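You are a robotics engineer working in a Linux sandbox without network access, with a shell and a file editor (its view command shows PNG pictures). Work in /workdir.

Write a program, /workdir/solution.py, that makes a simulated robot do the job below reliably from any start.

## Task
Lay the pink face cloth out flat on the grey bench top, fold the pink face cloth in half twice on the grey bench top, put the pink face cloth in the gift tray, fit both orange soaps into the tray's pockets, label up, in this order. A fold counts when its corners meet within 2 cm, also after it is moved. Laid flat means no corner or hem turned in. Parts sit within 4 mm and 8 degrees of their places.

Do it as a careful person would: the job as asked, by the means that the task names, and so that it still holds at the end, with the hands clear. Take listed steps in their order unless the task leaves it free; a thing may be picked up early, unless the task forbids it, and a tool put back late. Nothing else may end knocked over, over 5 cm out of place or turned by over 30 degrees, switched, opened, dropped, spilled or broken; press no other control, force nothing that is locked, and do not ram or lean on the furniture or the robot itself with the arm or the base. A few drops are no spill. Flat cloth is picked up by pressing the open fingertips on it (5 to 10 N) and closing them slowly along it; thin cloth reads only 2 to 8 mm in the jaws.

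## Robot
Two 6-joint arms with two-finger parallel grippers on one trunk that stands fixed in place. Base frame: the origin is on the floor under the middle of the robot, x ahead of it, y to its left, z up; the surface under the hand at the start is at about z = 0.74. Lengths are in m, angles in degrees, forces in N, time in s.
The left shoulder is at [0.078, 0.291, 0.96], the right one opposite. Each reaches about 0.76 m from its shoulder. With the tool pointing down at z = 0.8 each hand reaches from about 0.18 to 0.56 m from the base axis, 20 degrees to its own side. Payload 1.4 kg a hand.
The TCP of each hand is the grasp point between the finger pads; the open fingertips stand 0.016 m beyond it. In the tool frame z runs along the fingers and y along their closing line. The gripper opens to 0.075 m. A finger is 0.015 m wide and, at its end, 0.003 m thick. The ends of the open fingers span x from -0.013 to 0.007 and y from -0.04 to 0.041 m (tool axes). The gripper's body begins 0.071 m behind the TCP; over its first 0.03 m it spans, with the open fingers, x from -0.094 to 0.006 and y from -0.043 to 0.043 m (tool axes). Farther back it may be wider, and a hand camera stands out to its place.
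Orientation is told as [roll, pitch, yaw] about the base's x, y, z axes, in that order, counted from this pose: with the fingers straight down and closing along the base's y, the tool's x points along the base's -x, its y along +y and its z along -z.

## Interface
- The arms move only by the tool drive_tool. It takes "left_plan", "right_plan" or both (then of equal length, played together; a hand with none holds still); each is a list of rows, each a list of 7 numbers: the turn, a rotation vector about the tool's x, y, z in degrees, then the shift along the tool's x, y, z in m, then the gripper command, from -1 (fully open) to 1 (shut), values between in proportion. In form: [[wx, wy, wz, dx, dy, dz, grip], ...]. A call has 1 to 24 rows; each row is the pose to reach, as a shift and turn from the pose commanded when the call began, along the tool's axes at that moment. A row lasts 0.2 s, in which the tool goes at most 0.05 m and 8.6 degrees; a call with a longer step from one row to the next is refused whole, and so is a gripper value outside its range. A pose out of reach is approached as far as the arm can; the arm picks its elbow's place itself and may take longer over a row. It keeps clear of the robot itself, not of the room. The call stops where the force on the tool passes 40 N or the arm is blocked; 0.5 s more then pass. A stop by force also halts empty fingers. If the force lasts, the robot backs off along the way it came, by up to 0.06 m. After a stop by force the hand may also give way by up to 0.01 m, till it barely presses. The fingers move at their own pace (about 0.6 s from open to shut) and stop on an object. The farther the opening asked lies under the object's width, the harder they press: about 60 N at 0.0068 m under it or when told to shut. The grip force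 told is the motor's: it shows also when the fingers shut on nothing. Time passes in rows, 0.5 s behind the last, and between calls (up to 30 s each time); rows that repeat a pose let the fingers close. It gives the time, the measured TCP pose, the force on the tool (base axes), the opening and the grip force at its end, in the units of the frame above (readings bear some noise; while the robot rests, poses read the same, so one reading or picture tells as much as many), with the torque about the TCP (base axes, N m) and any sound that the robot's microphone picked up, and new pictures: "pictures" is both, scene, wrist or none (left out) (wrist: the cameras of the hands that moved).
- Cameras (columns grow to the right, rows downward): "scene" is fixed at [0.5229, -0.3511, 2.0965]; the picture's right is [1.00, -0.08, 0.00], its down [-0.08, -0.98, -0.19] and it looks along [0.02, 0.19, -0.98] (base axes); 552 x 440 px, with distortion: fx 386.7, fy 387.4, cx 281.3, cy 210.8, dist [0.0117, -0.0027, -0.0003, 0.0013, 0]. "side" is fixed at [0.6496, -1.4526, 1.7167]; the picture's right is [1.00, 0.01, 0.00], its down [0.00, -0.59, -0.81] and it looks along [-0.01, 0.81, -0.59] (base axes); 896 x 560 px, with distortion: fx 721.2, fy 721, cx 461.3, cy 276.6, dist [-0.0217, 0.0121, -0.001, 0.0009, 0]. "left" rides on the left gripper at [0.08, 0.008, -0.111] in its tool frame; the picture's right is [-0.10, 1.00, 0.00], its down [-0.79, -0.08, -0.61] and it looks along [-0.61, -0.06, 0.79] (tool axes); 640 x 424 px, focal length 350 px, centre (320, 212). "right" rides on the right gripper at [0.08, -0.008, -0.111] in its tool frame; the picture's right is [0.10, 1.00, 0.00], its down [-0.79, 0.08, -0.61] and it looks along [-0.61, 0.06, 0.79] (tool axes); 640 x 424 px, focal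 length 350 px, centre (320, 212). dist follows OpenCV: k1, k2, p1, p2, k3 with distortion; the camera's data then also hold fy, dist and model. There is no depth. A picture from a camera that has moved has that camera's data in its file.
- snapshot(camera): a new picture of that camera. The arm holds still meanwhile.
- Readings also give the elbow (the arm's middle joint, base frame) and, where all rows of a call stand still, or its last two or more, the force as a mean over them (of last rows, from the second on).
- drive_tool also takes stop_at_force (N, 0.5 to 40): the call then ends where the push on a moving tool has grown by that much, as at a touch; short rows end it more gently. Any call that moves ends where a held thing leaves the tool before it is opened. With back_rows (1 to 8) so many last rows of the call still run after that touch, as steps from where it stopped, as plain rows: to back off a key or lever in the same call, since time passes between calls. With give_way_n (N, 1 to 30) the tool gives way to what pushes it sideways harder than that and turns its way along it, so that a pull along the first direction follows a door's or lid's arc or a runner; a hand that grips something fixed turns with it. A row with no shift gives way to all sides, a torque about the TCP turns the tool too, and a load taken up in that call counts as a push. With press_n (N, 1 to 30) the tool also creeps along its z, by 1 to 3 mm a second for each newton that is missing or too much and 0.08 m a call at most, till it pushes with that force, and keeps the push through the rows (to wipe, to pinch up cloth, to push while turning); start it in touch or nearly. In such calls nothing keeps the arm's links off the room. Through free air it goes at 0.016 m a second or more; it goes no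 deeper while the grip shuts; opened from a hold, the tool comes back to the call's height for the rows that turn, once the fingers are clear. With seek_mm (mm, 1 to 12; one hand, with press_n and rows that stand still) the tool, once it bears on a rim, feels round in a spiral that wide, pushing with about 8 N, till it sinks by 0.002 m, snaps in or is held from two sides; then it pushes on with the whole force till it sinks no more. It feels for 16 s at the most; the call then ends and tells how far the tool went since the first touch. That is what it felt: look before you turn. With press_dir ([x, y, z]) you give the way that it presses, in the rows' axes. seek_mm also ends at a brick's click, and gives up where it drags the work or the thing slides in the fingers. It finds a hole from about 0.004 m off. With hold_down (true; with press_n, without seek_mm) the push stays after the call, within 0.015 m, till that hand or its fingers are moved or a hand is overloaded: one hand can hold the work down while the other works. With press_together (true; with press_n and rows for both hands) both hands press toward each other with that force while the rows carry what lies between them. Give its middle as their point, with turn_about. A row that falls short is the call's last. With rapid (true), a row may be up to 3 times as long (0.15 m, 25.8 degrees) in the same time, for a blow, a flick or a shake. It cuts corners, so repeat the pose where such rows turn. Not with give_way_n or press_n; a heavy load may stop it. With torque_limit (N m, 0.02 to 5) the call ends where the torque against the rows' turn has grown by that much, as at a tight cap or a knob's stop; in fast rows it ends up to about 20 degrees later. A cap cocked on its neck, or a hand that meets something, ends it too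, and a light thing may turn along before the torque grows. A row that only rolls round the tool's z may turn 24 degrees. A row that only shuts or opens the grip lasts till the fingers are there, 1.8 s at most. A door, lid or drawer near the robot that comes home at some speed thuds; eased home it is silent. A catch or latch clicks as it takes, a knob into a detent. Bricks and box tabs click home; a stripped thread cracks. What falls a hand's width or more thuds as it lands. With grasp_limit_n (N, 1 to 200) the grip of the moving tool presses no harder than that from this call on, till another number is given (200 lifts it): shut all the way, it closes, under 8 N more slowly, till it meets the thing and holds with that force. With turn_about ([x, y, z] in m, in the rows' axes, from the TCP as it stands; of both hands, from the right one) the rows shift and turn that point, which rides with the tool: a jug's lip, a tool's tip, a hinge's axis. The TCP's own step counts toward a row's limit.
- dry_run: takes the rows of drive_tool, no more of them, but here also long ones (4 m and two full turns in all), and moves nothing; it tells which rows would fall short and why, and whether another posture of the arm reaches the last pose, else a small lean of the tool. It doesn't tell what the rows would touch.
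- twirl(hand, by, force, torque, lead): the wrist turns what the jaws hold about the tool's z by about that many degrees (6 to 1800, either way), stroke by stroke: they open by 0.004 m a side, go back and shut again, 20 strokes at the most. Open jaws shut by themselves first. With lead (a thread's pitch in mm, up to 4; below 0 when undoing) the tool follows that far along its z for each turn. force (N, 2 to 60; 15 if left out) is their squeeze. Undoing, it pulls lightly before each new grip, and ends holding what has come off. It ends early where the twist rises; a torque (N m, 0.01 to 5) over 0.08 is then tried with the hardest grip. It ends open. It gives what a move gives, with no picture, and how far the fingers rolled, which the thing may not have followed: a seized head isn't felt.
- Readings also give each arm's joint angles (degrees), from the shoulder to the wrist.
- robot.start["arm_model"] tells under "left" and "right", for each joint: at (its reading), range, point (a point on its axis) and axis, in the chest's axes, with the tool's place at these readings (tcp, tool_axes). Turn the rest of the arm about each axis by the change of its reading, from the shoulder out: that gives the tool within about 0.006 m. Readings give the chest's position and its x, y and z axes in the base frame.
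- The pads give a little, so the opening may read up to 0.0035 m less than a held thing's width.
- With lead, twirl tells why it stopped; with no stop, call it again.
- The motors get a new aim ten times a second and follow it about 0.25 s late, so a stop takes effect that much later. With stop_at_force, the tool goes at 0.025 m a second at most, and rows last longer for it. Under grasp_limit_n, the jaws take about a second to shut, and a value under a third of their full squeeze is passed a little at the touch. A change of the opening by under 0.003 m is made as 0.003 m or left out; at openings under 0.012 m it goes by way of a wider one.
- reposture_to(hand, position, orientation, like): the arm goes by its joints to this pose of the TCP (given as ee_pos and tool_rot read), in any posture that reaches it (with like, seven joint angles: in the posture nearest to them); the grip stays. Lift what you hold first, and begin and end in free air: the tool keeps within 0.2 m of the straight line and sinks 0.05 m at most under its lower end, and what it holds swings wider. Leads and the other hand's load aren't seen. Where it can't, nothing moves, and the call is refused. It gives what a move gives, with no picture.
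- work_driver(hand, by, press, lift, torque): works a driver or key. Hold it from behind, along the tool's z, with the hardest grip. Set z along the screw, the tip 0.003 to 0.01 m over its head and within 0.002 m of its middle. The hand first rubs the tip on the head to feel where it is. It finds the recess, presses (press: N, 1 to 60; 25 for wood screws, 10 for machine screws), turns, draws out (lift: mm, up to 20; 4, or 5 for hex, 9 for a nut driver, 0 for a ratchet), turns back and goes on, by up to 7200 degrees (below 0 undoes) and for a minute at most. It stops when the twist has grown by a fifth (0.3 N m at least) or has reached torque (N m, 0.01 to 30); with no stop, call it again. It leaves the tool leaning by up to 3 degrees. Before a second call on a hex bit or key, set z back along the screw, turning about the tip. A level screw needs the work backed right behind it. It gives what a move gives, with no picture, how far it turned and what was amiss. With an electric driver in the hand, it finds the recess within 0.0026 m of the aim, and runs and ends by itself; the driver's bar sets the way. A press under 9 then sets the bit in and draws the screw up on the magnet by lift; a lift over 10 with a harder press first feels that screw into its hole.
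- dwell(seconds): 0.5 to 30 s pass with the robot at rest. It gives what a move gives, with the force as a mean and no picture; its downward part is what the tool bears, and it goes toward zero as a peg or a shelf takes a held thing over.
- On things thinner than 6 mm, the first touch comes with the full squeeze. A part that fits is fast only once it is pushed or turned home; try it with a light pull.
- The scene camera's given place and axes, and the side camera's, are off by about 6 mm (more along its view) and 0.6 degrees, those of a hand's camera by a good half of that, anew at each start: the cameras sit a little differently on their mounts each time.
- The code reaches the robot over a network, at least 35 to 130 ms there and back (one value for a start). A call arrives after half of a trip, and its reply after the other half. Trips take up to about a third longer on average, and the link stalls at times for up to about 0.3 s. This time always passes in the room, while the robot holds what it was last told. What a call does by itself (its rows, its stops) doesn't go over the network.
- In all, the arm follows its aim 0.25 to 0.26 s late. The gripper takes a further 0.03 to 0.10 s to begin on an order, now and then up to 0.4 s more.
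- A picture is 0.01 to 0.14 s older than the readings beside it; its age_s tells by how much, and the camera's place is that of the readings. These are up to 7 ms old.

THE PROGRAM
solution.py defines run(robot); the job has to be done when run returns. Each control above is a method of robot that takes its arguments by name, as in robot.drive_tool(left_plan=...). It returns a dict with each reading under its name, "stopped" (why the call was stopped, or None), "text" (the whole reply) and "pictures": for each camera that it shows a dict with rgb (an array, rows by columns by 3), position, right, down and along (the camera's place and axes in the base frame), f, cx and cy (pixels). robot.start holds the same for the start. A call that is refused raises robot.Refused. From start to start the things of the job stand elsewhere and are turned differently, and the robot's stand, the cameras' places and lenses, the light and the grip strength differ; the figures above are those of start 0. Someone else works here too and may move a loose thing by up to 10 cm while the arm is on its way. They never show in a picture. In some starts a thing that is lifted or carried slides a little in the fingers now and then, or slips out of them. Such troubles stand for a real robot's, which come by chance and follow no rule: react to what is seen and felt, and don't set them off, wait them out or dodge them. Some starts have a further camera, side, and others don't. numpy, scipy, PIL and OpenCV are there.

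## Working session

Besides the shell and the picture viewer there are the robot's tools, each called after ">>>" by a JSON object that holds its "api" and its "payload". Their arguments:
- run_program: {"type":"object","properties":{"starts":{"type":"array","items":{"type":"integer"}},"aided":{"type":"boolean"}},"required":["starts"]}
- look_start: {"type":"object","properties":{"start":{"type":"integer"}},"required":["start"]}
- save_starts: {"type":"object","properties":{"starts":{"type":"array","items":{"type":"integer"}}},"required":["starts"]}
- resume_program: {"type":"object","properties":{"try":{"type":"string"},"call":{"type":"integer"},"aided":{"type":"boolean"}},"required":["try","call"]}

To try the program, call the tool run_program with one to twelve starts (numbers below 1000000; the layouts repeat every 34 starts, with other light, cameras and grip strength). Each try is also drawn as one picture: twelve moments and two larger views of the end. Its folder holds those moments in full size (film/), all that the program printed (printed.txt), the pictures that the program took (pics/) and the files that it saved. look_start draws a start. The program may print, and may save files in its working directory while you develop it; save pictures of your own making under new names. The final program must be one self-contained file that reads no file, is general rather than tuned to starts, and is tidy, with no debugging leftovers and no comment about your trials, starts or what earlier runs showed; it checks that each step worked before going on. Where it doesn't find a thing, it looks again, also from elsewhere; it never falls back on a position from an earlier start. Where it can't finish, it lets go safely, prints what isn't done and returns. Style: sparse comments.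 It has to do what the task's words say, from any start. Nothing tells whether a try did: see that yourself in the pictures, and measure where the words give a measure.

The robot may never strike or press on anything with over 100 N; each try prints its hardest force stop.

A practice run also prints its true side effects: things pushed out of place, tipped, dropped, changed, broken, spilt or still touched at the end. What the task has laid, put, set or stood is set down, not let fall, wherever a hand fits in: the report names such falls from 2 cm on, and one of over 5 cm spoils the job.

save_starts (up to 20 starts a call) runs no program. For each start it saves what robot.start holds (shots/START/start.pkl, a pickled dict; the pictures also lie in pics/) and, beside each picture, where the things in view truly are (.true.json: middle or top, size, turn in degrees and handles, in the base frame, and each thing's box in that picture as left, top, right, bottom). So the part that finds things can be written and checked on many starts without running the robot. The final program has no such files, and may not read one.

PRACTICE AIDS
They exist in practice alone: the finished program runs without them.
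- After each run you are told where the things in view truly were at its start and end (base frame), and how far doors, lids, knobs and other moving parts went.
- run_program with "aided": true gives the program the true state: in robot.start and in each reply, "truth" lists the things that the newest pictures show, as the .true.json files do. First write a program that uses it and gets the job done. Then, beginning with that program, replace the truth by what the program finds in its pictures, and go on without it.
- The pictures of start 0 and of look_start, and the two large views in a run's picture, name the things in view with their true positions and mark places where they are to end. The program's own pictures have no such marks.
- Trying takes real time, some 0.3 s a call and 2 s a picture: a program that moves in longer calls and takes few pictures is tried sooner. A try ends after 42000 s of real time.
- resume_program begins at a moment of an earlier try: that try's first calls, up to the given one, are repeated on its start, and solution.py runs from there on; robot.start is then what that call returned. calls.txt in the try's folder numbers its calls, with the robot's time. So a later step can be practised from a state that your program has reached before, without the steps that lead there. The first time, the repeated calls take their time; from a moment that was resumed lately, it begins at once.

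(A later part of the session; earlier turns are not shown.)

```bash
cd /workdir; cat src/a_base.py src/c_rig.py
```

```text
"""Spread a face cloth, fold it twice, lay it in the gift tray and seat two soaps."""
import itertools
import math
import re

import cv2
import numpy as np
from scipy.optimize import least_squares
from scipy.spatial.transform import Rotation as Rot

BENCH = 0.74
TIP = 0.016
SPAN = 0.075
CLOTH = 0.265
SIGN = {'left': 1.0, 'right': -1.0}
HANDS = tuple(SIGN)
UP = np.array([0.0, 0.0, 1.0])
DOWN = np.diag([-1.0, 1.0, -1.0])


class Failed(Exception):
    """A step that did not work."""


# ---------------------------------------------------------------- geometry

def norm(v):
    return float(np.linalg.norm(v))


def unit(v):
    return np.asarray(v, float) / max(norm(v), 1e-9)


def bearing(v):
    return math.degrees(math.atan2(v[1], v[0]))


def heading(a):
    return np.array([math.cos(math.radians(a)), math.sin(math.radians(a))])


def left_of(v):
    return np.array([-v[1], v[0]])


def wrap(a, period=360):
    return (a + period / 2) % period - period / 2


def rx(a):
    c, s = math.cos(a), math.sin(a)
    return np.array([[1, 0, 0], [0, c, -s], [0, s, c]])


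def ry(a):
    c, s = math.cos(a), math.sin(a)
    return np.array([[c, 0, s], [0, 1, 0], [-s, 0, c]])


def rz(a):
    c, s = math.cos(a), math.sin(a)
    return np.array([[c, -s, 0], [s, c, 0], [0, 0, 1]])


def turn_of(vector):
    return cv2.Rodrigues(np.asarray(vector, float))[0]


def turn_between(a, b):
    return Rot.from_matrix(a.T @ b).as_rotvec()


def tool(yaw, pitch=0.0, roll=0.0):
    """Fingers down and closing across `yaw`; pitch points them along it, roll to its left."""
    return rz(math.radians(yaw)) @ rx(math.radians(roll)) @ ry(-math.radians(pitch)) @ DOWN


def over(xy, height, R):
    """TCP position that has the fingertips `height` above the bench at xy."""
    return np.array([xy[0], xy[1], BENCH + height]) - TIP * R[:, 2]


def tips(p, R):
    return p + TIP * R[:, 2]


# ---------------------------------------------------------------- arm model

UPPER, FORE, WRIST, BEND = 0.264, 0.2522, 0.0737, math.radians(13.76)
HAND = np.array([0.044, 0.0, 0.1666])
LIMITS = np.radians([[-144, 169], [-84, 114], [38, 171], [-82, 82], [7, 173], [-112, 112]])
STIFFNESS = np.array([80.0, 80.0, 80.0, 10.0, 10.0, 10.0])
FRICTION = np.radians([0.3, 1.2, 0.9, 0.65, 0.4, 0.55])
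# Spheres round the gripper, the wrist and the camera: tool x, y, z and radius.
BULK = np.array([[0, 0.03, 0, 0.012], [0, -0.03, 0, 0.012], [-0.02, 0.04, -0.09, 0.022],
                 [-0.02, -0.04, -0.09, 0.022], [-0.06, 0, -0.095, 0.045],
                 [-0.044, 0, -0.1666, 0.069], [0.09, 0, -0.111, 0.02]])
PLATFORM = np.array([0.175, 0.41, 0.865])


def base_of(hand):
    return np.array([0.06, 0.3 * SIGN[hand], 0.96])


def forward(hand, q):
    """TCP position, orientation and position Jacobian at joint angles q."""
    s = SIGN[hand]
    A = rz(-s * q[0])

    def link(a):
        return A[:, 0] * math.sin(a) + UP * math.cos(a)

    shoulder = base_of(hand) + 0.02 * A[:, 0]
    elbow = shoulder + UPPER * link(q[1])
    knuckle = elbow + FORE * link(q[1] + q[2] - BEND)
    pitch = q[1] + q[2] + q[3]
    wrist = knuckle + WRIST * link(pitch)
    B = A @ ry(pitch - math.pi)
    C = B @ rx(s * (q[4] - math.pi / 2))
    R = C @ rz(s * q[5]) @ DOWN
    p = wrist + R @ HAND
    axes = np.array([-s * UP, A[:, 1], A[:, 1], A[:, 1], s * B[:, 0], s * C[:, 2]])
    points = np.array([base_of(hand), shoulder, elbow, knuckle, wrist, wrist])
    return p, R, np.cross(axes, p - points).T


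def inverse(hand, p, R):
    s = SIGN[hand]
    w = p - R @ HAND - base_of(hand)
    azimuth = math.atan2(w[1], w[0])
    M = rz(-azimuth) @ R @ DOWN
    pitch = math.atan2(M[0, 2], M[2, 2]) + math.pi
    x = math.hypot(w[0], w[1]) - 0.02 - WRIST * math.sin(pitch)
    z = w[2] - WRIST * math.cos(pitch)
    k = (x * x + z * z - UPPER ** 2 - FORE ** 2) / (2 * UPPER * FORE)
    if abs(k) > 1:
        return None
    bend = math.acos(k)
    lift = math.atan2(x, z) - math.atan2(FORE * math.sin(bend), UPPER + FORE * k)
    side = math.asin(-max(-1.0, min(1.0, M[1, 2])))
    return np.array([-s * azimuth, lift, bend + BEND, pitch - lift - bend - BEND,
                     s * side + math.pi / 2, s * math.atan2(M[1, 0], M[1, 1])])


def reaches(hand, p, R):
    q = inverse(hand, p, R)
    if q is None or (q < LIMITS[:, 0]).any() or (q > LIMITS[:, 1]).any():
        return False
    centres = p + BULK[:, :3] @ R.T
    beyond = np.maximum(np.c_[centres[:, 0], abs(centres[:, 1]), centres[:, 2]] - PLATFORM, 0)
    post = np.linalg.norm(centres[:, :2] - base_of(hand)[:2], axis=1) - 0.06
    return bool((np.minimum(np.linalg.norm(beyond, axis=1), post) > BULK[:, 3]).all())


def gap_between(a, b):
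    """Free room between two grippers at poses a and b."""
    ca, cb = a[0] + BULK[:, :3] @ a[1].T, b[0] + BULK[:, :3] @ b[1].T
    return float((np.linalg.norm(ca[:, None] - cb, axis=2) - BULK[:, 3, None] - BULK[:, 3]).min())


def leaning(hand, xy, height, R):
    """The pose nearest to R with the fingertips at a place, leaning as far as the reach needs."""
    out = unit(np.asarray(xy) - base_of(hand)[:2])
    axis = np.array([out[1], -out[0], 0])
    for twist in (0, 10, -10, 20, -20, 35, -35):
        for tilt in [*range(0, 76, 2), *range(-2, -30, -2)]:
            Q = turn_of(axis * math.radians(tilt)) @ rz(math.radians(twist)) @ R
            if reaches(hand, over(xy, height, Q), Q):
                return over(xy, height, Q), Q
    raise Failed(f'the {hand} hand cannot reach [{xy[0]:.2f}, {xy[1]:.2f}]')


def grasps(hand, xy, wanted, slack=0):
    """Ways to set the fingertips down at xy, near one of the (yaw, roll) wanted: (cost, orientation)."""
    found = []
    margin = 0.012 * unit(np.asarray(xy) - base_of(hand)[:2])
    for rank, (yaw, roll) in enumerate(wanted):
        for off in range(-slack, slack + 1, 10 if slack > 20 else 5):
            for pitch in range(-32, 37, 4):
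                R = tool(yaw + off, pitch, roll)
                if all(reaches(hand, over(xy + k * margin, z, R), R) for k, z in ((-0.5, -0.02), (1, 0), (1, 0.04))):
                    found.append((abs(off) + 0.7 * abs(pitch) + 12 * rank, R))
    return sorted(found, key=lambda f: f[0])


def across(direction):
    """Both ways of closing the fingers across a direction."""
    return [(bearing(direction), 0), (bearing(direction) + 180, 0)]


def along(inward, lean):
    """Both ways of closing the fingers along a direction, pointing into it by `lean`."""
    return [(bearing(inward) - 90, lean), (bearing(inward) + 90, -lean)]


def yaw_of(R):
    return bearing(R[:, 1]) - 90


def pitch_of(R):
    return math.degrees(math.asin(R[:2, 2] @ heading(yaw_of(R))))


# ---------------------------------------------------------------- motion

class Arm:
    """What one arm was told, what it is meant to do, and how it lags."""

    def __init__(self, pose, width):
        self.sent = self.goal = pose
        self.width = width
        self.adrift = False
        self.side = np.zeros(6)
        self.lead = np.array([-FRICTION, FRICTION])
        self.mounts = []
        self.grey = None


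class Rig:
    """Moves the hands through absolute poses, leading each joint by its friction."""

    def __init__(self, robot):
        self.robot = robot
        self.reply = robot.start
        self.scene = None, None
        self.has_side = 'side' in self.reply.get('pictures', {})
        self.arms = {h: Arm(self.pose(h), 0.0 if self.squeeze(h) > 3 else self.width(h)) for h in HANDS}
        for hand in HANDS:
            if hand in self.reply.get('pictures', {}):
                self.hand_view(hand)

    def pose(self, hand):
        R = Rot.from_euler('xyz', self.reply[hand + '_tool_rot'], degrees=True).as_matrix() @ DOWN
        return np.array(self.reply[hand + '_ee_pos'], float), R

    def width(self, hand):
        return self.reply[hand + '_width']

    def squeeze(self, hand):
        return self.reply[hand + '_finger_force']

    def aims(self, hand, poses, push):
        arm = self.arms[hand]
        before, aims = inverse(hand, *arm.goal), []
        for p, R, width in poses:
            q = inverse(hand, p, R)
            if q is not None and before is not None:
                arm.side = np.clip(arm.side + (q - before) / math.radians(0.25), -1, 1)
                lead = arm.lead.mean(0) + arm.side * (arm.lead[1] - arm.lead[0]) / 2
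                if push:
                    lead = lead - push * forward(hand, q)[2][2] / STIFFNESS
                p, R, _ = forward(hand, q + lead)
            aims.append((p, R, width))
            before = q
        return aims

    @staticmethod
    def subdivide(starts, paths, step, degrees):
        rows, now = {h: [] for h in paths}, dict(starts)
        for stops in zip(*paths.values()):
            legs, count = {}, 1
            for hand, stop in zip(paths, stops):
                p0, R0, w0 = now[hand]
                now[hand] = p, R, w = [old if new is None else new for old, new in zip(now[hand], stop)]
                legs[hand] = p0, R0, w0, p - p0, turn_between(R0, R), w - w0
                count = max(count, math.ceil(norm(p - p0) / step - 1e-6),
                            math.ceil(math.degrees(norm(legs[hand][4])) / degrees - 1e-6))
            for hand, (p0, R0, w0, dp, dr, dw) in legs.items():
                rows[hand] += [(p0 + f * dp, R0 @ turn_of(f * dr), w0 + f * dw)
                               for f in np.arange(1, count + 1) / count]
        return rows

    def plans(self, rows):
        plans = {}
        for hand, poses in rows.items():
            (p0, R0), before = self.arms[hand].sent, np.zeros(3)
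            plan = plans[hand + '_plan'] = []
            for p, R, width in poses:
                turn = np.degrees(turn_between(R0, R))
                before = min((turn, turn - 360 * unit(turn)), key=lambda t: norm(t - before))
                plan.append(np.r_[before, R0.T @ (p - p0), np.clip(round(1 - 2 * width / SPAN, 4), -1, 1)].tolist())
        return plans

    def feasible(self, rows):
        sparse = {h: r[::-math.ceil(len(r) / 24)][::-1] for h, r in rows.items()}
        text = self.robot.dry_run(**self.plans(sparse))['text']
        if 'fall short' in text: log('  | DRY', text[:200])  #DEV
        return 'fall short' not in text

    def move(self, paths, step=0.03, push=0.0, hold=0, check=False, pictures=None, **options):
        """Play paths of (position, orientation, opening), None keeping a value; True if not cut short."""
        arms = {h: self.arms[h] for h in paths}
        sides = {h: a.side for h, a in arms.items()}
        pace = 3 if options.get('rapid') else 1
        poses = self.subdivide({h: (*a.goal, a.width) for h, a in arms.items()}, paths, step, 7.5 * pace)
        aims = {h: self.aims(h, poses[h], push) for h in arms}
        rows = self.subdivide({h: (*a.sent, a.width) for h, a in arms.items()}, aims, 0.049 * pace, 8.4 * pace)
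        if check and not self.feasible(rows):
            for hand, arm in arms.items():
                arm.side = sides[hand]
            return False
        rows = {h: r + r[-1:] * hold for h, r in rows.items()}
        left = len(next(iter(rows.values())))
        while left:
            done = min(left, 24)
            extra = {'pictures': pictures} if pictures and done == left else {}
            self.reply = self.robot.drive_tool(**self.plans({h: r[:done] for h, r in rows.items()}),
                                               **options, **extra)
            dev_reply(self.reply)  #DEV
            short = re.findall(r'out of reach.*?row (\d+).*?short by ([\d.]+) m', self.reply['text'])
            if short:
                done = min(int(row) for row, _ in short)
            for hand, arm in arms.items():
                *arm.sent, arm.width = rows[hand][done - 1]
                arm.adrift |= bool(short)
            if self.reply['stopped'] or any(float(by) > 0.003 for _, by in short):
                for hand, arm in arms.items():
                    arm.goal, arm.side = self.pose(hand), np.zeros(6)
                    if self.reply['stopped']:
                        arm.sent = arm.goal
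                return False
            rows, left = {h: r[done:] for h, r in rows.items()}, left - done
        for hand, arm in arms.items():
            arm.goal = poses[hand][-1][:2]
        return True

    def stay(self, hands, rows=1, **options):
        return self.move({h: [(None, None, None)] * rows for h in hands}, **options)

    def grip(self, hands, width, **options):
        return self.move({h: [(None, None, width)] for h in hands}, **options)

    def travel(self, goals, width=None, then=None, **options):
        """Go to poses through free air along the joints' own arcs, and on through `then`."""
        paths = {}
        for hand, goal in goals.items():
            q0, q1 = inverse(hand, *self.arms[hand].goal), inverse(hand, *goal)
            paths[hand] = [(*goal, width)] if q0 is None else (q0, q1)
        count = 1
        for hand, ends in paths.items():
            if len(ends) == 2:
                (p0, R0), (p1, R1) = self.arms[hand].goal, goals[hand]
                count = max(count, math.ceil(norm(p1 - p0) / 0.037),
                            math.ceil(math.degrees(norm(turn_between(R0, R1))) / 7))
        for hand, ends in paths.items():
            if len(ends) == 2:
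                floor = min(self.arms[hand].goal[0][2], goals[hand][0][2])
                steps = [forward(hand, ends[0] + (ends[1] - ends[0]) * k / count)[:2] for k in range(1, count + 1)]
                paths[hand] = [(np.r_[p[:2], max(p[2], floor)], R, width) for p, R in steps]
            else:
                paths[hand] = ends * count
            paths[hand] += then[hand] if then else []
        return self.move(paths, step=0.044, check=True, **options)

    def settle(self, hands, within=0.002, tries=3, **options):
        """Work off what the joints' friction has left of the error."""
        for _ in range(tries):
            astray = []
            for hand in hands:
                arm, now = self.arms[hand], self.pose(hand)
                if norm(now[0] - arm.goal[0]) < within and norm(turn_between(now[1], arm.goal[1])) < 0.02:
                    continue
                wanted, reached = inverse(hand, *arm.goal), inverse(hand, *now)
                if wanted is None or reached is None:
                    continue
                astray.append(hand)
                for j, error in enumerate(wanted - reached):
                    if abs(error) > math.radians(0.07):
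                        if abs(arm.side[j]) > 0.9:
                            arm.lead[int(arm.side[j] > 0), j] += 0.9 * error
                        arm.side[j] = math.copysign(1, error)
                arm.lead = np.clip(arm.lead, np.array([-FRICTION, FRICTION]) - 0.025,
                                   np.array([-FRICTION, FRICTION]) + 0.025)
            if not astray:
                break
            self.stay(hands, 2, **options)

    def rise(self, hands, height, width=None):
        """Straight up until the fingertips are that high."""
        paths = {}
        for hand in hands:
            p, R = self.arms[hand].goal
            end = tips(p, R)
            if end[2] < BENCH + height - 0.002:
                paths[hand] = [(*leaning(hand, end[:2], height, R), width)]
        return self.move(paths) if paths else True

    def park(self, hands=HANDS):
        """Out of the way at the sides, with open fingers."""
        goals = {}
        for hand in hands:
            R = tool(55 * SIGN[hand])
            goal = over((0.21, 0.53 * SIGN[hand]), 0.17, R), R
            if norm(self.arms[hand].goal[0] - goal[0]) > 0.01:
                goals[hand] = goal
        self.rise(goals, 0.1)
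        if goals and not self.travel(goals, SPAN):
            for hand in goals:
                self.arms[hand].adrift = True
        for hand, (p, R) in goals.items():
            arm = self.arms[hand]
            if arm.adrift:
                rpy = Rot.from_matrix(R @ DOWN).as_euler('xyz', degrees=True)
                try:
                    self.reply = self.robot.reposture_to(hand=hand, position=p.tolist(), orientation=rpy.tolist())
                except self.robot.Refused:
                    continue
                dev_show(self, hand, 'reposture')  #DEV
                arm.sent = arm.goal = self.pose(hand) if self.reply['stopped'] else (p, R)
                arm.side, arm.adrift = np.zeros(6), False

    def hand_view(self, hand):
        """The hand camera's picture in the last reply, placed by the fingertips that it shows."""
        if hand not in self.reply.get('pictures', {}):
            self.stay([hand], pictures='wrist')
        arm, view = self.arms[hand], View(self.reply['pictures'][hand])
        p, R = self.pose(hand)
        if self.width(hand) > 0.035 and self.squeeze(hand) < 2:
            error = view.mount_error(p, R, self.width(hand))
            if error is not None:
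                arm.mounts.append(error)
        if arm.mounts:
            view.at = view.at + R @ np.median(arm.mounts, 0)
        view.hide_gripper(p, R, self.width(hand))
        view.balance()
        return view

    def fixed_view(self, camera='scene'):
        reply = self.robot.snapshot(camera=camera)
        dev_reply(reply)  #DEV
        view = View(reply['pictures'][camera])
        ahead = [[0.3, -0.3, BENCH], [0.75, -0.3, BENCH], [0.75, 0.35, BENCH], [0.3, 0.35, BENCH]]
        region = cv2.fillConvexPoly(np.zeros_like(view.seen), view.pixels(ahead).astype(np.int32), 1)
        view.balance(region > 0)
        return view

    def outlooks(self):
        """Views of the bench: the scene camera's first, then those from elsewhere."""
        self.park()
        if self.scene[0] is not self.reply:
            self.scene = self.reply, self.fixed_view()
        yield self.scene[1]
        yield self.fixed_view()
        if self.has_side:
            yield self.fixed_view('side')
        for y in (0.25, 0.0):
            for hand in HANDS:
                R = tool(0, 55)
                if self.travel({hand: leaning(hand, (0.4, y * SIGN[hand]), 0.4, R)}, hold=1, pictures='wrist'):
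                    view = self.hand_view(hand)
                    self.park()
                    yield view

    def search(self, finder, what):
        for view in self.outlooks():
            found = finder(view)
            if found:
                return found
        raise Failed(f'{what} is not to be seen')
```

```bash
cd /workdir; cat src/b_vision.py src/d_things.py
```

```text
# ---------------------------------------------------------------- pictures

# Corners of a finger in the tool frame, y counted outward from its pad.
FINGER = np.array([[0.008, 0, 0.016], [0.008, 0.003, 0.016], [-0.013, 0, 0.016], [-0.013, 0.003, 0.016],
                   [0.007, 0.025, -0.05], [0.007, -0.001, -0.05], [-0.05, -0.001, -0.05],
                   [-0.04, 0.028, -0.05], [0.007, 0.025, -0.075]])
HOUSING = np.array([[x, y, z] for x in (0.006, -0.09) for y in (-0.046, 0.046) for z in (-0.056, -0.1)])


class View:
    """A picture with its camera, and its colours as measured against the grey bench."""

    def __init__(self, picture):
        self.rgb = np.asarray(picture['rgb'], np.float32)
        self.at = np.array(picture['position'], float)
        u, _, vt = np.linalg.svd([picture['right'], picture['down'], picture['along']])
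        self.axes = u @ vt
        self.K = np.array([[picture['f'], 0, picture['cx']],
                           [0, picture.get('fy') or picture['f'], picture['cy']], [0, 0, 1.0]])
        self.dist = np.array(np.zeros(5) if picture.get('dist') is None else picture['dist'], float)
        self.seen = np.ones(self.rgb.shape[:2], np.uint8)
        self.grey = None

    def pixels(self, points):
        c = (np.asarray(points, float) - self.at) @ self.axes.T
        depth = np.maximum(c[..., 2], 1e-3)
        x, y = c[..., 0] / depth, c[..., 1] / depth
        k1, k2, p1, p2, k3 = self.dist
        r2 = np.minimum(x * x + y * y, 2.0)
        g = 1 + r2 * (k1 + r2 * (k2 + r2 * k3))
        x, y = x * g + 2 * p1 * x * y + p2 * (r2 + 2 * x * x), y * g + p1 * (r2 + 2 * y * y) + 2 * p2 * x * y
        return np.stack([self.K[0, 0] * x + self.K[0, 2], self.K[1, 1] * y + self.K[1, 2]], -1)

    def hide(self, points):
        hull = cv2.convexHull(self.pixels(points).astype(np.int32))
        cv2.fillConvexPoly(self.seen, hull, 0)
        cv2.polylines(self.seen, [hull], True, 0, 4)

    def hide_gripper(self, p, R, width):
        for part in [HOUSING] + [(FINGER + [0, width / 2, 0]) * [1, s, 1] for s in (1, -1)]:
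            self.hide(p + part @ R.T)

    def hide_pink(self):
        r, g, b = cv2.split(cv2.blur(self.rgb, (5, 5)) / self.grey)
        pink = (r > 1.1 * g) & (g - b < 0.03 * g + 0.4 * (r - g))
        pink = cv2.morphologyEx(pink.astype(np.uint8), cv2.MORPH_OPEN, np.ones((7, 7), np.uint8))
        self.seen[cv2.dilate(pink, np.ones((9, 9), np.uint8)) > 0] = 0

    def mount_error(self, p, R, width):
        """How far the camera sits from its given place, in tool axes, going by the fingertips."""
        ends = p + np.array([[0.007, s * (width / 2 + 0.0016), TIP] for s in (1, -1)]) @ R.T
        grey = cv2.GaussianBlur(self.rgb.mean(2), (0, 0), 0.8)
        found = []
        for u, v in self.pixels(ends).astype(int):
            window = grey[v - 30:v + 40, u - 32:u + 33]
            dark, bright = np.percentile(window, (4, 60))
            labels = cv2.connectedComponents((window < (dark + bright) / 2).astype(np.uint8))[1]
            rows, columns = np.nonzero(labels == np.bincount(labels[-1], minlength=2)[1:].argmax() + 1)
            if bright < 1.6 * dark or not len(rows) or rows.min() < 3:
                return None
            end = columns[rows < rows.min() + 3]
            if np.ptp(end) > 14:
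                return None
            found.append([u - 32 + end.mean(), v - 30 + rows.min() - 0.5])
        fit = least_squares(lambda d: (self.pixels(ends - R @ d) - found).ravel(), np.zeros(3), x_scale=0.001)
        return fit.x if abs(fit.fun).max() < 4 and norm(fit.x) < 0.015 else None

    def balance(self, region=None):
        """Take the commonest nearly colourless tone as the bench's grey."""
        rgb = cv2.blur(self.rgb, (5, 5))
        use = (self.seen > 0) if region is None else region
        px = rgb[use & (rgb.max(2) < 250) & (rgb.min(2) > 45)][::3]
        ab = np.log(px[:, [0, 2]] / px[:, 1:2])
        plain = (ab[:, 0] < 0.12) & (abs(ab[:, 1] + 0.03) < 0.18) & (ab[:, 0] > -0.22)
        self.grey = np.median(px[plain], 0) if plain.sum() > 200 else np.full(3, 160.0)


class Patch:
    """A view redrawn from straight above on a level plane; columns run along x, rows along y."""

    def __init__(self, view, low, high, res, z=BENCH + 0.003):
        self.low, self.res = np.array(low, float), res
        xs, ys = np.meshgrid(np.arange(low[0], high[0], res), np.arange(low[1], high[1], res))
        uv = view.pixels(np.stack([xs, ys, np.full_like(xs, z)], -1)).astype(np.float32)
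        rgb = cv2.remap(view.rgb, uv, None, cv2.INTER_LINEAR, borderMode=cv2.BORDER_REPLICATE)
        self.seen = cv2.remap(view.seen, uv, None, cv2.INTER_NEAREST) > 0
        self.xy = np.stack([xs, ys], -1)
        rgb = cv2.GaussianBlur(rgb, (0, 0), 0.8)
        self.glare = rgb[..., 0] > 249
        rgb = rgb * (view.grey[1] / view.grey)
        self.light = rgb[..., 1] / view.grey[1]
        self.red = (rgb[..., 0] - rgb[..., 1]) / (rgb[..., 1] + 12)
        self.yellow = (rgb[..., 1] - rgb[..., 2]) / (rgb[..., 1] + 12)
        self.rgb = rgb  #DEV

    def place(self, px):
        return self.low + np.asarray(px, float) * self.res

    def pink(self):
        level = np.where(self.yellow < 0.03 + 0.4 * self.red, self.red, 0).astype(np.float32)
        size = int(0.03 / self.res) | 1
        smooth = cv2.blur(level, (size // 5 | 1, size // 5 | 1))
        peak = cv2.dilate(smooth, np.ones((size, size), np.uint8))
        # The cloth is the first thing to be overexposed, and then loses its colour.
        mask = (level > np.clip(0.5 * peak, 0.06, 0.17)) | (self.glare & (self.yellow < 0.09))
        mask &= self.seen & (self.light > 0.2)
        return cv2.morphologyEx(mask.astype(np.uint8), cv2.MORPH_OPEN, np.ones((3, 3), np.uint8))

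    def wood(self):
        return ramp(self.yellow, 0.08, 0.18) * ramp(self.red, -0.08, -0.02) * self.seen

    def mean_over(self, level, yaw, *boxes):
        """At each place, the mean level in boxes (x, y, half length, half width) turned by yaw."""
        half = int(max(math.hypot(abs(x) + a, abs(y) + b) for x, y, a, b in boxes) / self.res) + 2
        xy = np.stack(np.meshgrid(*[np.arange(-half, half + 1) * self.res] * 2), -1)
        u, v = xy @ heading(yaw), xy @ heading(yaw + 90)
        kernel = sum(np.clip(0.5 + np.minimum(a - abs(u - x), b - abs(v - y)) / self.res, 0, 1)
                     for x, y, a, b in boxes)
        return cv2.filter2D(level.astype(np.float32), -1, kernel / kernel.sum(), borderType=cv2.BORDER_CONSTANT)


def ramp(level, start, end):
    return np.clip((level - start) / (end - start), 0, 1)


def fit_line(points):
    middle = points.mean(0)
    return middle, np.linalg.svd(points - middle, full_matrices=False)[2][0]


def crossing(a, b):
    return a[0] + a[1] * np.linalg.solve(np.c_[a[1], -b[1]], b[0] - a[0])[0]


class Corner:
    def __init__(self, index, xy, inward, angle):
        self.index, self.xy, self.inward, self.angle = index, xy, inward, angle


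class Outline:
    """The cloth's silhouette: points 2 mm apart, anticlockwise, and its corners."""

    STEP = 0.002

    def __init__(self, points):
        if cv2.contourArea(points.astype(np.float32), True) < 0:
            points = points[::-1]
        points = sum(np.roll(points, k, 0) for k in range(-2, 3)) / 5
        ring = np.vstack([points, points[:1]])
        run = np.r_[0, np.cumsum(np.linalg.norm(np.diff(ring, axis=0), axis=1))]
        at = np.arange(0, run[-1], self.STEP)
        self.points = np.c_[np.interp(at, run, ring[:, 0]), np.interp(at, run, ring[:, 1])]
        m = cv2.moments((self.points * 1000).astype(np.float32))
        self.area = m['m00'] / 1e6
        self.centre = np.array([m['m10'], m['m01']]) / m['m00'] / 1000
        self.corners = self.find_corners()

    def stretch(self, a, b):
        return self.points[np.arange(a, b + 1) % len(self.points)]

    def find_corners(self):
        pts = self.points
        ahead = np.roll(pts, -14, 0) - np.roll(pts, -3, 0)
        behind = np.roll(pts, 3, 0) - np.roll(pts, 14, 0)
        bend = wrap(np.degrees(np.arctan2(ahead[:, 1], ahead[:, 0]) - np.arctan2(behind[:, 1], behind[:, 0])))
        bend = sum(np.roll(bend, k) for k in range(-3, 4)) / 7
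        peak = np.max([np.roll(bend, k) for k in range(-12, 13)], 0)
        corners = []
        for i in np.flatnonzero((bend >= peak) & (bend > 38)):
            inward = unit(unit(ahead[i]) - unit(behind[i]))
            near = self.stretch(i - 6, i + 6)
            k = int(np.argmin(near @ inward))
            corners.append(Corner(i + k - 6, near[k], inward, 180 - bend[i]))
        return corners

    def between(self, a, b):
        return self.stretch(a.index, a.index + (b.index - a.index) % len(self.points))

    def bulge(self, a, b):
        """How far the outline strays from the straight line from corner a on to corner b."""
        return float(abs((self.between(a, b) - a.xy) @ left_of(unit(b.xy - a.xy))).max())

    def quad(self):
        """The four crossings of the sides of the enclosing rectangle, each side fitted by itself."""
        box = cv2.boxPoints(cv2.minAreaRect((self.points * 1000).astype(np.float32))) / 1000
        if cv2.contourArea(box.astype(np.float32), True) < 0:
            box = box[::-1]
        ends = [int(np.argmin(np.linalg.norm(self.points - c, axis=1))) for c in box]
        lines = []
        for a, b in zip(ends, ends[1:] + ends[:1]):
            side = self.stretch(a, a + (b - a) % len(self.points))
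            lines.append(fit_line(side[len(side) // 10:len(side) - len(side) // 10]))
        return np.array([crossing(lines[i - 1], lines[i]) for i in range(4)])

    def is_like(self, other):
        return np.linalg.norm(self.points[::5, None] - other.points, axis=2).min(1).mean() < 0.005

    def is_flat(self):
        if self.area < 0.955 * CLOTH ** 2:
            return False
        quad = self.quad()
        sides = np.linalg.norm(quad - np.roll(quad, 1, 0), axis=1)
        cut = max(np.linalg.norm(self.points - c, axis=1).min() for c in quad)
        return sides.min() > 0.955 * CLOTH and cut < 0.011


def find_cloth(view):
    patch = Patch(view, (0.05, -0.85), (1.0, 0.95), 0.0015)
    mask = cv2.morphologyEx(patch.pink(), cv2.MORPH_CLOSE, np.ones((3, 3), np.uint8))
    contours = cv2.findContours(mask, cv2.RETR_EXTERNAL, cv2.CHAIN_APPROX_NONE)[0]
    best, most = None, 0.03
    for contour in contours:
        if 0.006 < cv2.contourArea(contour) * patch.res ** 2 < 1.4 * CLOTH ** 2:
            inside = cv2.drawContours(np.zeros_like(mask), [contour], 0, 1, -1) > 0
            pinkness = np.percentile(patch.red[inside] - patch.yellow[inside], 80)
            if pinkness > most:
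                best, most = contour, pinkness
    return None if best is None else Outline(patch.place(best[:, 0]))


def match_outline(view, points, xy, radius, search, z):
    """Where a hand camera sees the stretch of the outline round xy: the shift, or None."""
    res, half = 0.001, 1.5 * radius + search
    patch = Patch(view, xy - half, xy + half, res, BENCH + z)
    sample = np.where(patch.seen, 2.0 * patch.pink() - 1, 0)
    pad = int(search / res)
    drawn = np.zeros(np.add(sample.shape, 2 * pad), np.uint8)
    cv2.fillPoly(drawn, [np.round(((points - patch.low) / res + pad) * 8).astype(np.int32)], 1, shift=3)
    drawn = 2 * drawn.astype(np.float32) - 1
    shifts = (pad - np.stack(np.meshgrid(np.arange(2 * pad + 1), np.arange(2 * pad + 1)), -1)) * res
    shift = np.zeros(2)
    for spread in (max(radius, 0.8 * search), radius, radius):
        weight = np.exp(-((patch.xy - xy - shift) ** 2).sum(-1) / (2 * spread ** 2)) * patch.seen
        if (weight * (sample > 0)).sum() < 0.03 * weight.sum():
            return None
        score = cv2.matchTemplate(drawn, (sample * weight / weight.sum()).astype(np.float32), cv2.TM_CCORR)
        best = np.unravel_index(np.argmax(score - 0.015 * (shifts ** 2).sum(-1) / search ** 2), score.shape)
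        shift = shifts[best]
    DBG['match'] = round(float(score[best]), 2)  #DEV
    return shift if score[best] > 0.7 and abs(shift).max() < search else None



# ---------------------------------------------------------------- the tray and the soaps

# The tray's frame lies at the middle of its rim, x toward the pockets; a soap's at its centre, x lengthwise.
TRAY = np.array([0.134, 0.103, 0.032])
WALL, DIVIDER = 0.006, 0.069
BED, HALF_BED = np.array([-0.031, 0, -0.027]), 0.097
POCKETS = np.array([[0.1, 0.0462, -0.003], [0.1, -0.0462, -0.003]])
LIP, POCKET_DEPTH = np.array([0.022, 0.0277, 0]), 0.008
SOAP, ROUND, BAND = np.array([0.026, 0.02, 0.01]), 0.0018, 0.0143
CUBE = np.array([[x, y, z] for x in (1, -1) for y in (1, -1) for z in (1, -1)])
BRIGHT, WARM, WOODEN = np.array([[0.4, 0.4, 0.4], [1, 0, -1], [1, 1, -1]])


def level_pose(xy, z, yaw):
    return np.array([xy[0], xy[1], z]), rz(math.radians(yaw))


def points_of(pose, points):
    return pose[0] + np.asarray(points, float) @ pose[1].T


def within(frame, pose):
    """A pose as told in another's frame."""
    return frame[1].T @ (pose[0] - frame[0]), frame[1].T @ pose[1]


def carried(frame, pose):
    return frame[0] + frame[1] @ pose[0], frame[1] @ pose[1]


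def tray_edges():
    """Edges as (start, end, the way across them, the colour that is lost on crossing)."""
    x, y = TRAY[:2] - WALL / 2
    bars = [((-x, y, 0), (x, y, 0)), ((x, y, 0), (x, -y, 0)), ((x, -y, 0), (-x, -y, 0)),
            ((-x, -y, 0), (-x, y, 0)), ((DIVIDER, y, 0), (DIVIDER, -y, 0))]
    edges = []
    for a, b in np.array(bars):
        run = unit(b - a) * WALL
        for out in (np.cross(run, UP), np.cross(UP, run)):
            edges.append((a + run + out / 2, b - run + out / 2, out, WOODEN))
    for pocket, side in itertools.product(POCKETS, ((1, 0, 0), (-1, 0, 0), (0, 1, 0), (0, -1, 0))):
        middle, run = pocket + side * LIP, 0.9 * np.cross(side, UP) * LIP
        edges.append((middle - run, middle + run, -np.array(side), BRIGHT))
    return edges


def soap_edges(eye):
    """The edges of a soap that are seen from `eye`, a point in its frame."""
    x, y, z = np.eye(3)
    core, edges = SOAP - ROUND, []
    faces = [s * axis for axis in (z, y, x) for s in (1, -1)]
    shown = [face @ eye > abs(face) @ SOAP + 0.05 * norm(eye) for face in faces]
    for i, face in enumerate(faces):
        for j, other in enumerate(faces):
            if not shown[i] or face @ other or shown[j] and i > 0:
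                continue
            run, axis = np.cross(face, other), (face + other) * core
            out = unit(face + other) if shown[j] else unit(np.cross(run, eye - axis))
            middle, end = axis + ROUND * out * np.sign(out @ (face + other)), abs(run) @ core
            spans = [(-end, -BAND - 0.001), (BAND + 0.001, end)] if run @ x else [(-end, end)]
            if shown[j]:
                spans = [(0.002 - BAND, BAND - 0.002)] if run @ x else spans
            edges += [(middle + a * run, middle + b * run, other, BRIGHT if shown[j] else WARM) for a, b in spans]
        if shown[i] and not face @ x:
            run = np.cross(face, x) * core
            edges += [(face * SOAP + s * BAND * x - run, face * SOAP + s * BAND * x + run, -s * x, WARM)
                      for s in (1, -1)]
    return edges


def fit_edges(view, edges, pose, doubt, step, blurs):
    """Pull a pose, known to `doubt` (shifts, turns), onto the picture's edges: (share of them found, pose)."""
    rows = [(a + f * (b - a), unit(b - a), unit(out), colour) for a, b, out, colour in edges
            for f in np.linspace(0, 1, int(norm(b - a) / step) + 2)]
    points, tangents, outs, colours = map(np.array, zip(*rows))
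    image = cv2.GaussianBlur(view.rgb / view.grey.astype(np.float32), (0, 0), 0.7)
    prior = np.diag(1 / np.r_[doubt[:3], np.radians(doubt[3:])] ** 2)
    x = np.zeros(6)

    def moved(x):
        return pose[0] + x[:3], turn_of(x[3:]) @ pose[1]

    def project(x, offset=0):
        return view.pixels(points_of(moved(x), points + offset))

    def drops(at, normal, offsets):
        uv = (at[:, None] + offsets[:, None] * normal[:, None]).astype(np.float32)
        gap = (1.2 * normal[:, None]).astype(np.float32)
        before, after = (cv2.remap(image, uv + s * gap, None, cv2.INTER_LINEAR) for s in (-1, 1))
        seen = np.minimum(*(cv2.remap(view.seen, uv + 2 * s * gap, None, cv2.INTER_NEAREST) for s in (-1, 1)))
        return np.maximum(((before - after) * colours[:, None]).sum(-1), 0) * seen, seen

    for blur in blurs:
        at = project(x)
        normal = (project(x, 1e-3 * tangents) - at)[:, ::-1] * [1, -1]
        normal *= np.sign((normal * (project(x, 1e-3 * outs) - at)).sum(1, keepdims=True))
        normal /= np.linalg.norm(normal, axis=1, keepdims=True) + 1e-9
        offsets = np.arange(-2 * blur - 1, 2 * blur + 1.1, 0.5)
        pull = drops(at, normal, offsets)[0] ** 3 * np.exp(-0.5 * (offsets / blur) ** 2)
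        shift = pull @ offsets / (pull.sum(1) + 1e-9)
        weight = np.minimum(np.cbrt(pull.max(1)) / 0.15, 1) ** 2 / (blur ** 2 + 2 * shift ** 2) / 4
        J = np.stack([((project(x + d) - at) * normal).sum(1) / 1e-4 for d in 1e-4 * np.eye(6)], 1)
        x += np.linalg.solve(J.T * weight @ J + prior, J.T @ (weight * shift) * 1.3 - prior @ x)
    drop, seen = drops(project(x), normal, np.zeros(1))
    return float(np.minimum(drop / 0.12, 1).sum() / max(seen.sum(), 0.25 * len(seen))), moved(x)


def fit_tray(view, pose, doubt, blurs=(8, 6, 5, 4, 3, 3, 2, 2, 1.5, 1.5, 1.5)):
    return fit_edges(view, tray_edges(), pose, doubt, 0.003, blurs)


def fit_soap(view, pose, doubt, blurs=(8, 6, 5, 4, 3, 3, 2, 2)):
    for stage in (blurs, (2, 1.5, 1.5, 1.5)):
        edges = soap_edges(pose[1].T @ (view.at - pose[0]))
        if not edges:
            return 0.0, pose
        score, pose = fit_edges(view, edges, pose, doubt, 0.0012, stage)
    return score, pose


def best_of(fits):
    return max(fits, key=lambda fit: fit[0])


def rough_tray(view, low, high, yaws):
    """The place and yaw, but for a half turn, at which the tray's outline best fits the wood in view."""
    patch = Patch(view, low, high, 0.004, BENCH + 0.02)
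    wood, (a, b) = (2 * patch.wood() - 1) * patch.seen * (1 - patch.pink()), TRAY[:2]
    margin = [(s * (a + 0.02), 0, 0.015, b) for s in (1, -1)] + [(0, s * (b + 0.02), a, 0.015) for s in (1, -1)]
    scores = np.array([patch.mean_over(wood, yaw, (0, 0, a, b)) - 0.5 * patch.mean_over(wood, yaw, *margin)
                       for yaw in yaws])
    k, row, column = np.unravel_index(scores.argmax(), scores.shape)
    DBG['rough'] = round(float(scores.max()), 2)  #DEV
    return (patch.xy[row, column], yaws[k]) if scores.max() > 0.2 else None


def find_tray(view):
    """The tray's pose in a fixed camera's picture, or None."""
    rough = rough_tray(view, (0.05, -0.85), (1.0, 0.75), np.arange(0, 180, 5))
    if rough is None:
        return None
    score, pose = best_of(fit_tray(view, level_pose(rough[0], BENCH + TRAY[2], rough[1] + flip),
                                   (0.02, 0.02, 0.005, 0.3, 0.3, 5), (4, 3, 3, 2, 2, 1.5, 1.5))
                          for flip in (0, 180))
    DBG['tray'] = DBG['rough'], score  #DEV
    return pose if score > 0.35 else None


def sight_tray(view, guess):
    """The tray's full pose in a hand camera's picture, or None."""
    doubt = (0.02, 0.02, 0.012, 4, 4, 5)
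    fits = [fit_tray(view, guess, doubt)]
    if fits[0][0] < 0.85:
        rough = rough_tray(view, guess[0][:2] - 0.3, guess[0][:2] + 0.3,
                           bearing(guess[1][:, 0]) + np.arange(-30, 31, 5))
        for dx, dy in [(0, 0), (1, 0), (-1, 0), (0, 1), (0, -1), (1, 1), (1, -1), (-1, 1), (-1, -1)] if rough else []:
            start = level_pose(rough[0] + 0.011 * np.array([dx, dy]), BENCH + TRAY[2], rough[1])
            fits.append(fit_tray(view, start, doubt, (14, 12, 10, 8, 8, 6, 6, 5, 4, 3, 3, 2, 2, 1.5, 1.5)))
    score, pose = best_of(fits)
    DBG['tray'] = [round(f[0], 2) for f in fits]  #DEV
    return pose if score > 0.62 else None


def sight_soap(view, guess, spread=0.008):
    """The full pose of a soap that lies about at `guess`, or None."""
    doubt = (0.01, 0.01, 0.008, 4, 4, 10)
    offsets = [(0, 0, 0), (1, 0, 0), (-1, 0, 0), (0, 1, 0), (0, -1, 0), (0, 0, 1), (0, 0, -1)]
    fits = [fit_soap(view, (guess[0] + spread * np.array(offset), guess[1]), doubt) for offset in offsets]
    score, pose = best_of(fits)
    DBG['soap'] = [round(f[0], 2) for f in fits]  #DEV
    return pose if score > 0.6 else None


def find_soaps(view, low=(0.1, -0.7), high=(0.78, 0.6), z=BENCH + 0.014):
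    """Rough poses of the soaps that lie label up, the clearest first."""
    patch = Patch(view, low, high, 0.002, z + SOAP[2])
    orange = ramp(patch.red + patch.yellow, 0, 0.9) * patch.seen
    green = ramp(patch.red, 0, -0.4) * (patch.yellow > -0.02) * patch.seen
    middle, half, yaws, scores = (SOAP[0] + BAND) / 2, (SOAP[0] - BAND) / 2, np.arange(0, 180, 10), []
    for yaw in yaws:
        ends = np.minimum(*(patch.mean_over(orange, yaw, (s * middle, 0, half, SOAP[1])) for s in (1, -1)))
        band = patch.mean_over(orange, yaw, (0, 0, BAND - 0.003, SOAP[1]))
        stripe = np.maximum(*(patch.mean_over(green, yaw, (0, s * 0.015, 0.012, 0.005)) for s in (1, -1)))
        scores.append(np.maximum(ends - band, 0) * (0.25 + ramp(stripe, 0.02, 0.3)))
    scores = np.array(scores)
    best, found = scores.max(0), []
    while best.max() > max(0.08, 0.25 * scores.max()) and len(found) < 2:
        spot = np.unravel_index(best.argmax(), best.shape)
        DBG.setdefault('soaps', []).append(round(float(best.max()), 2))  #DEV
        found.append(level_pose(patch.xy[spot], z, yaws[scores[:, spot[0], spot[1]].argmax()]))
        best[np.linalg.norm(patch.xy - patch.xy[spot], axis=2) < 0.055] = 0
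    DBG.setdefault('soaps', []).append(round(float(best.max()), 2))  #DEV
    return found


DBG = {}  #DEV
```

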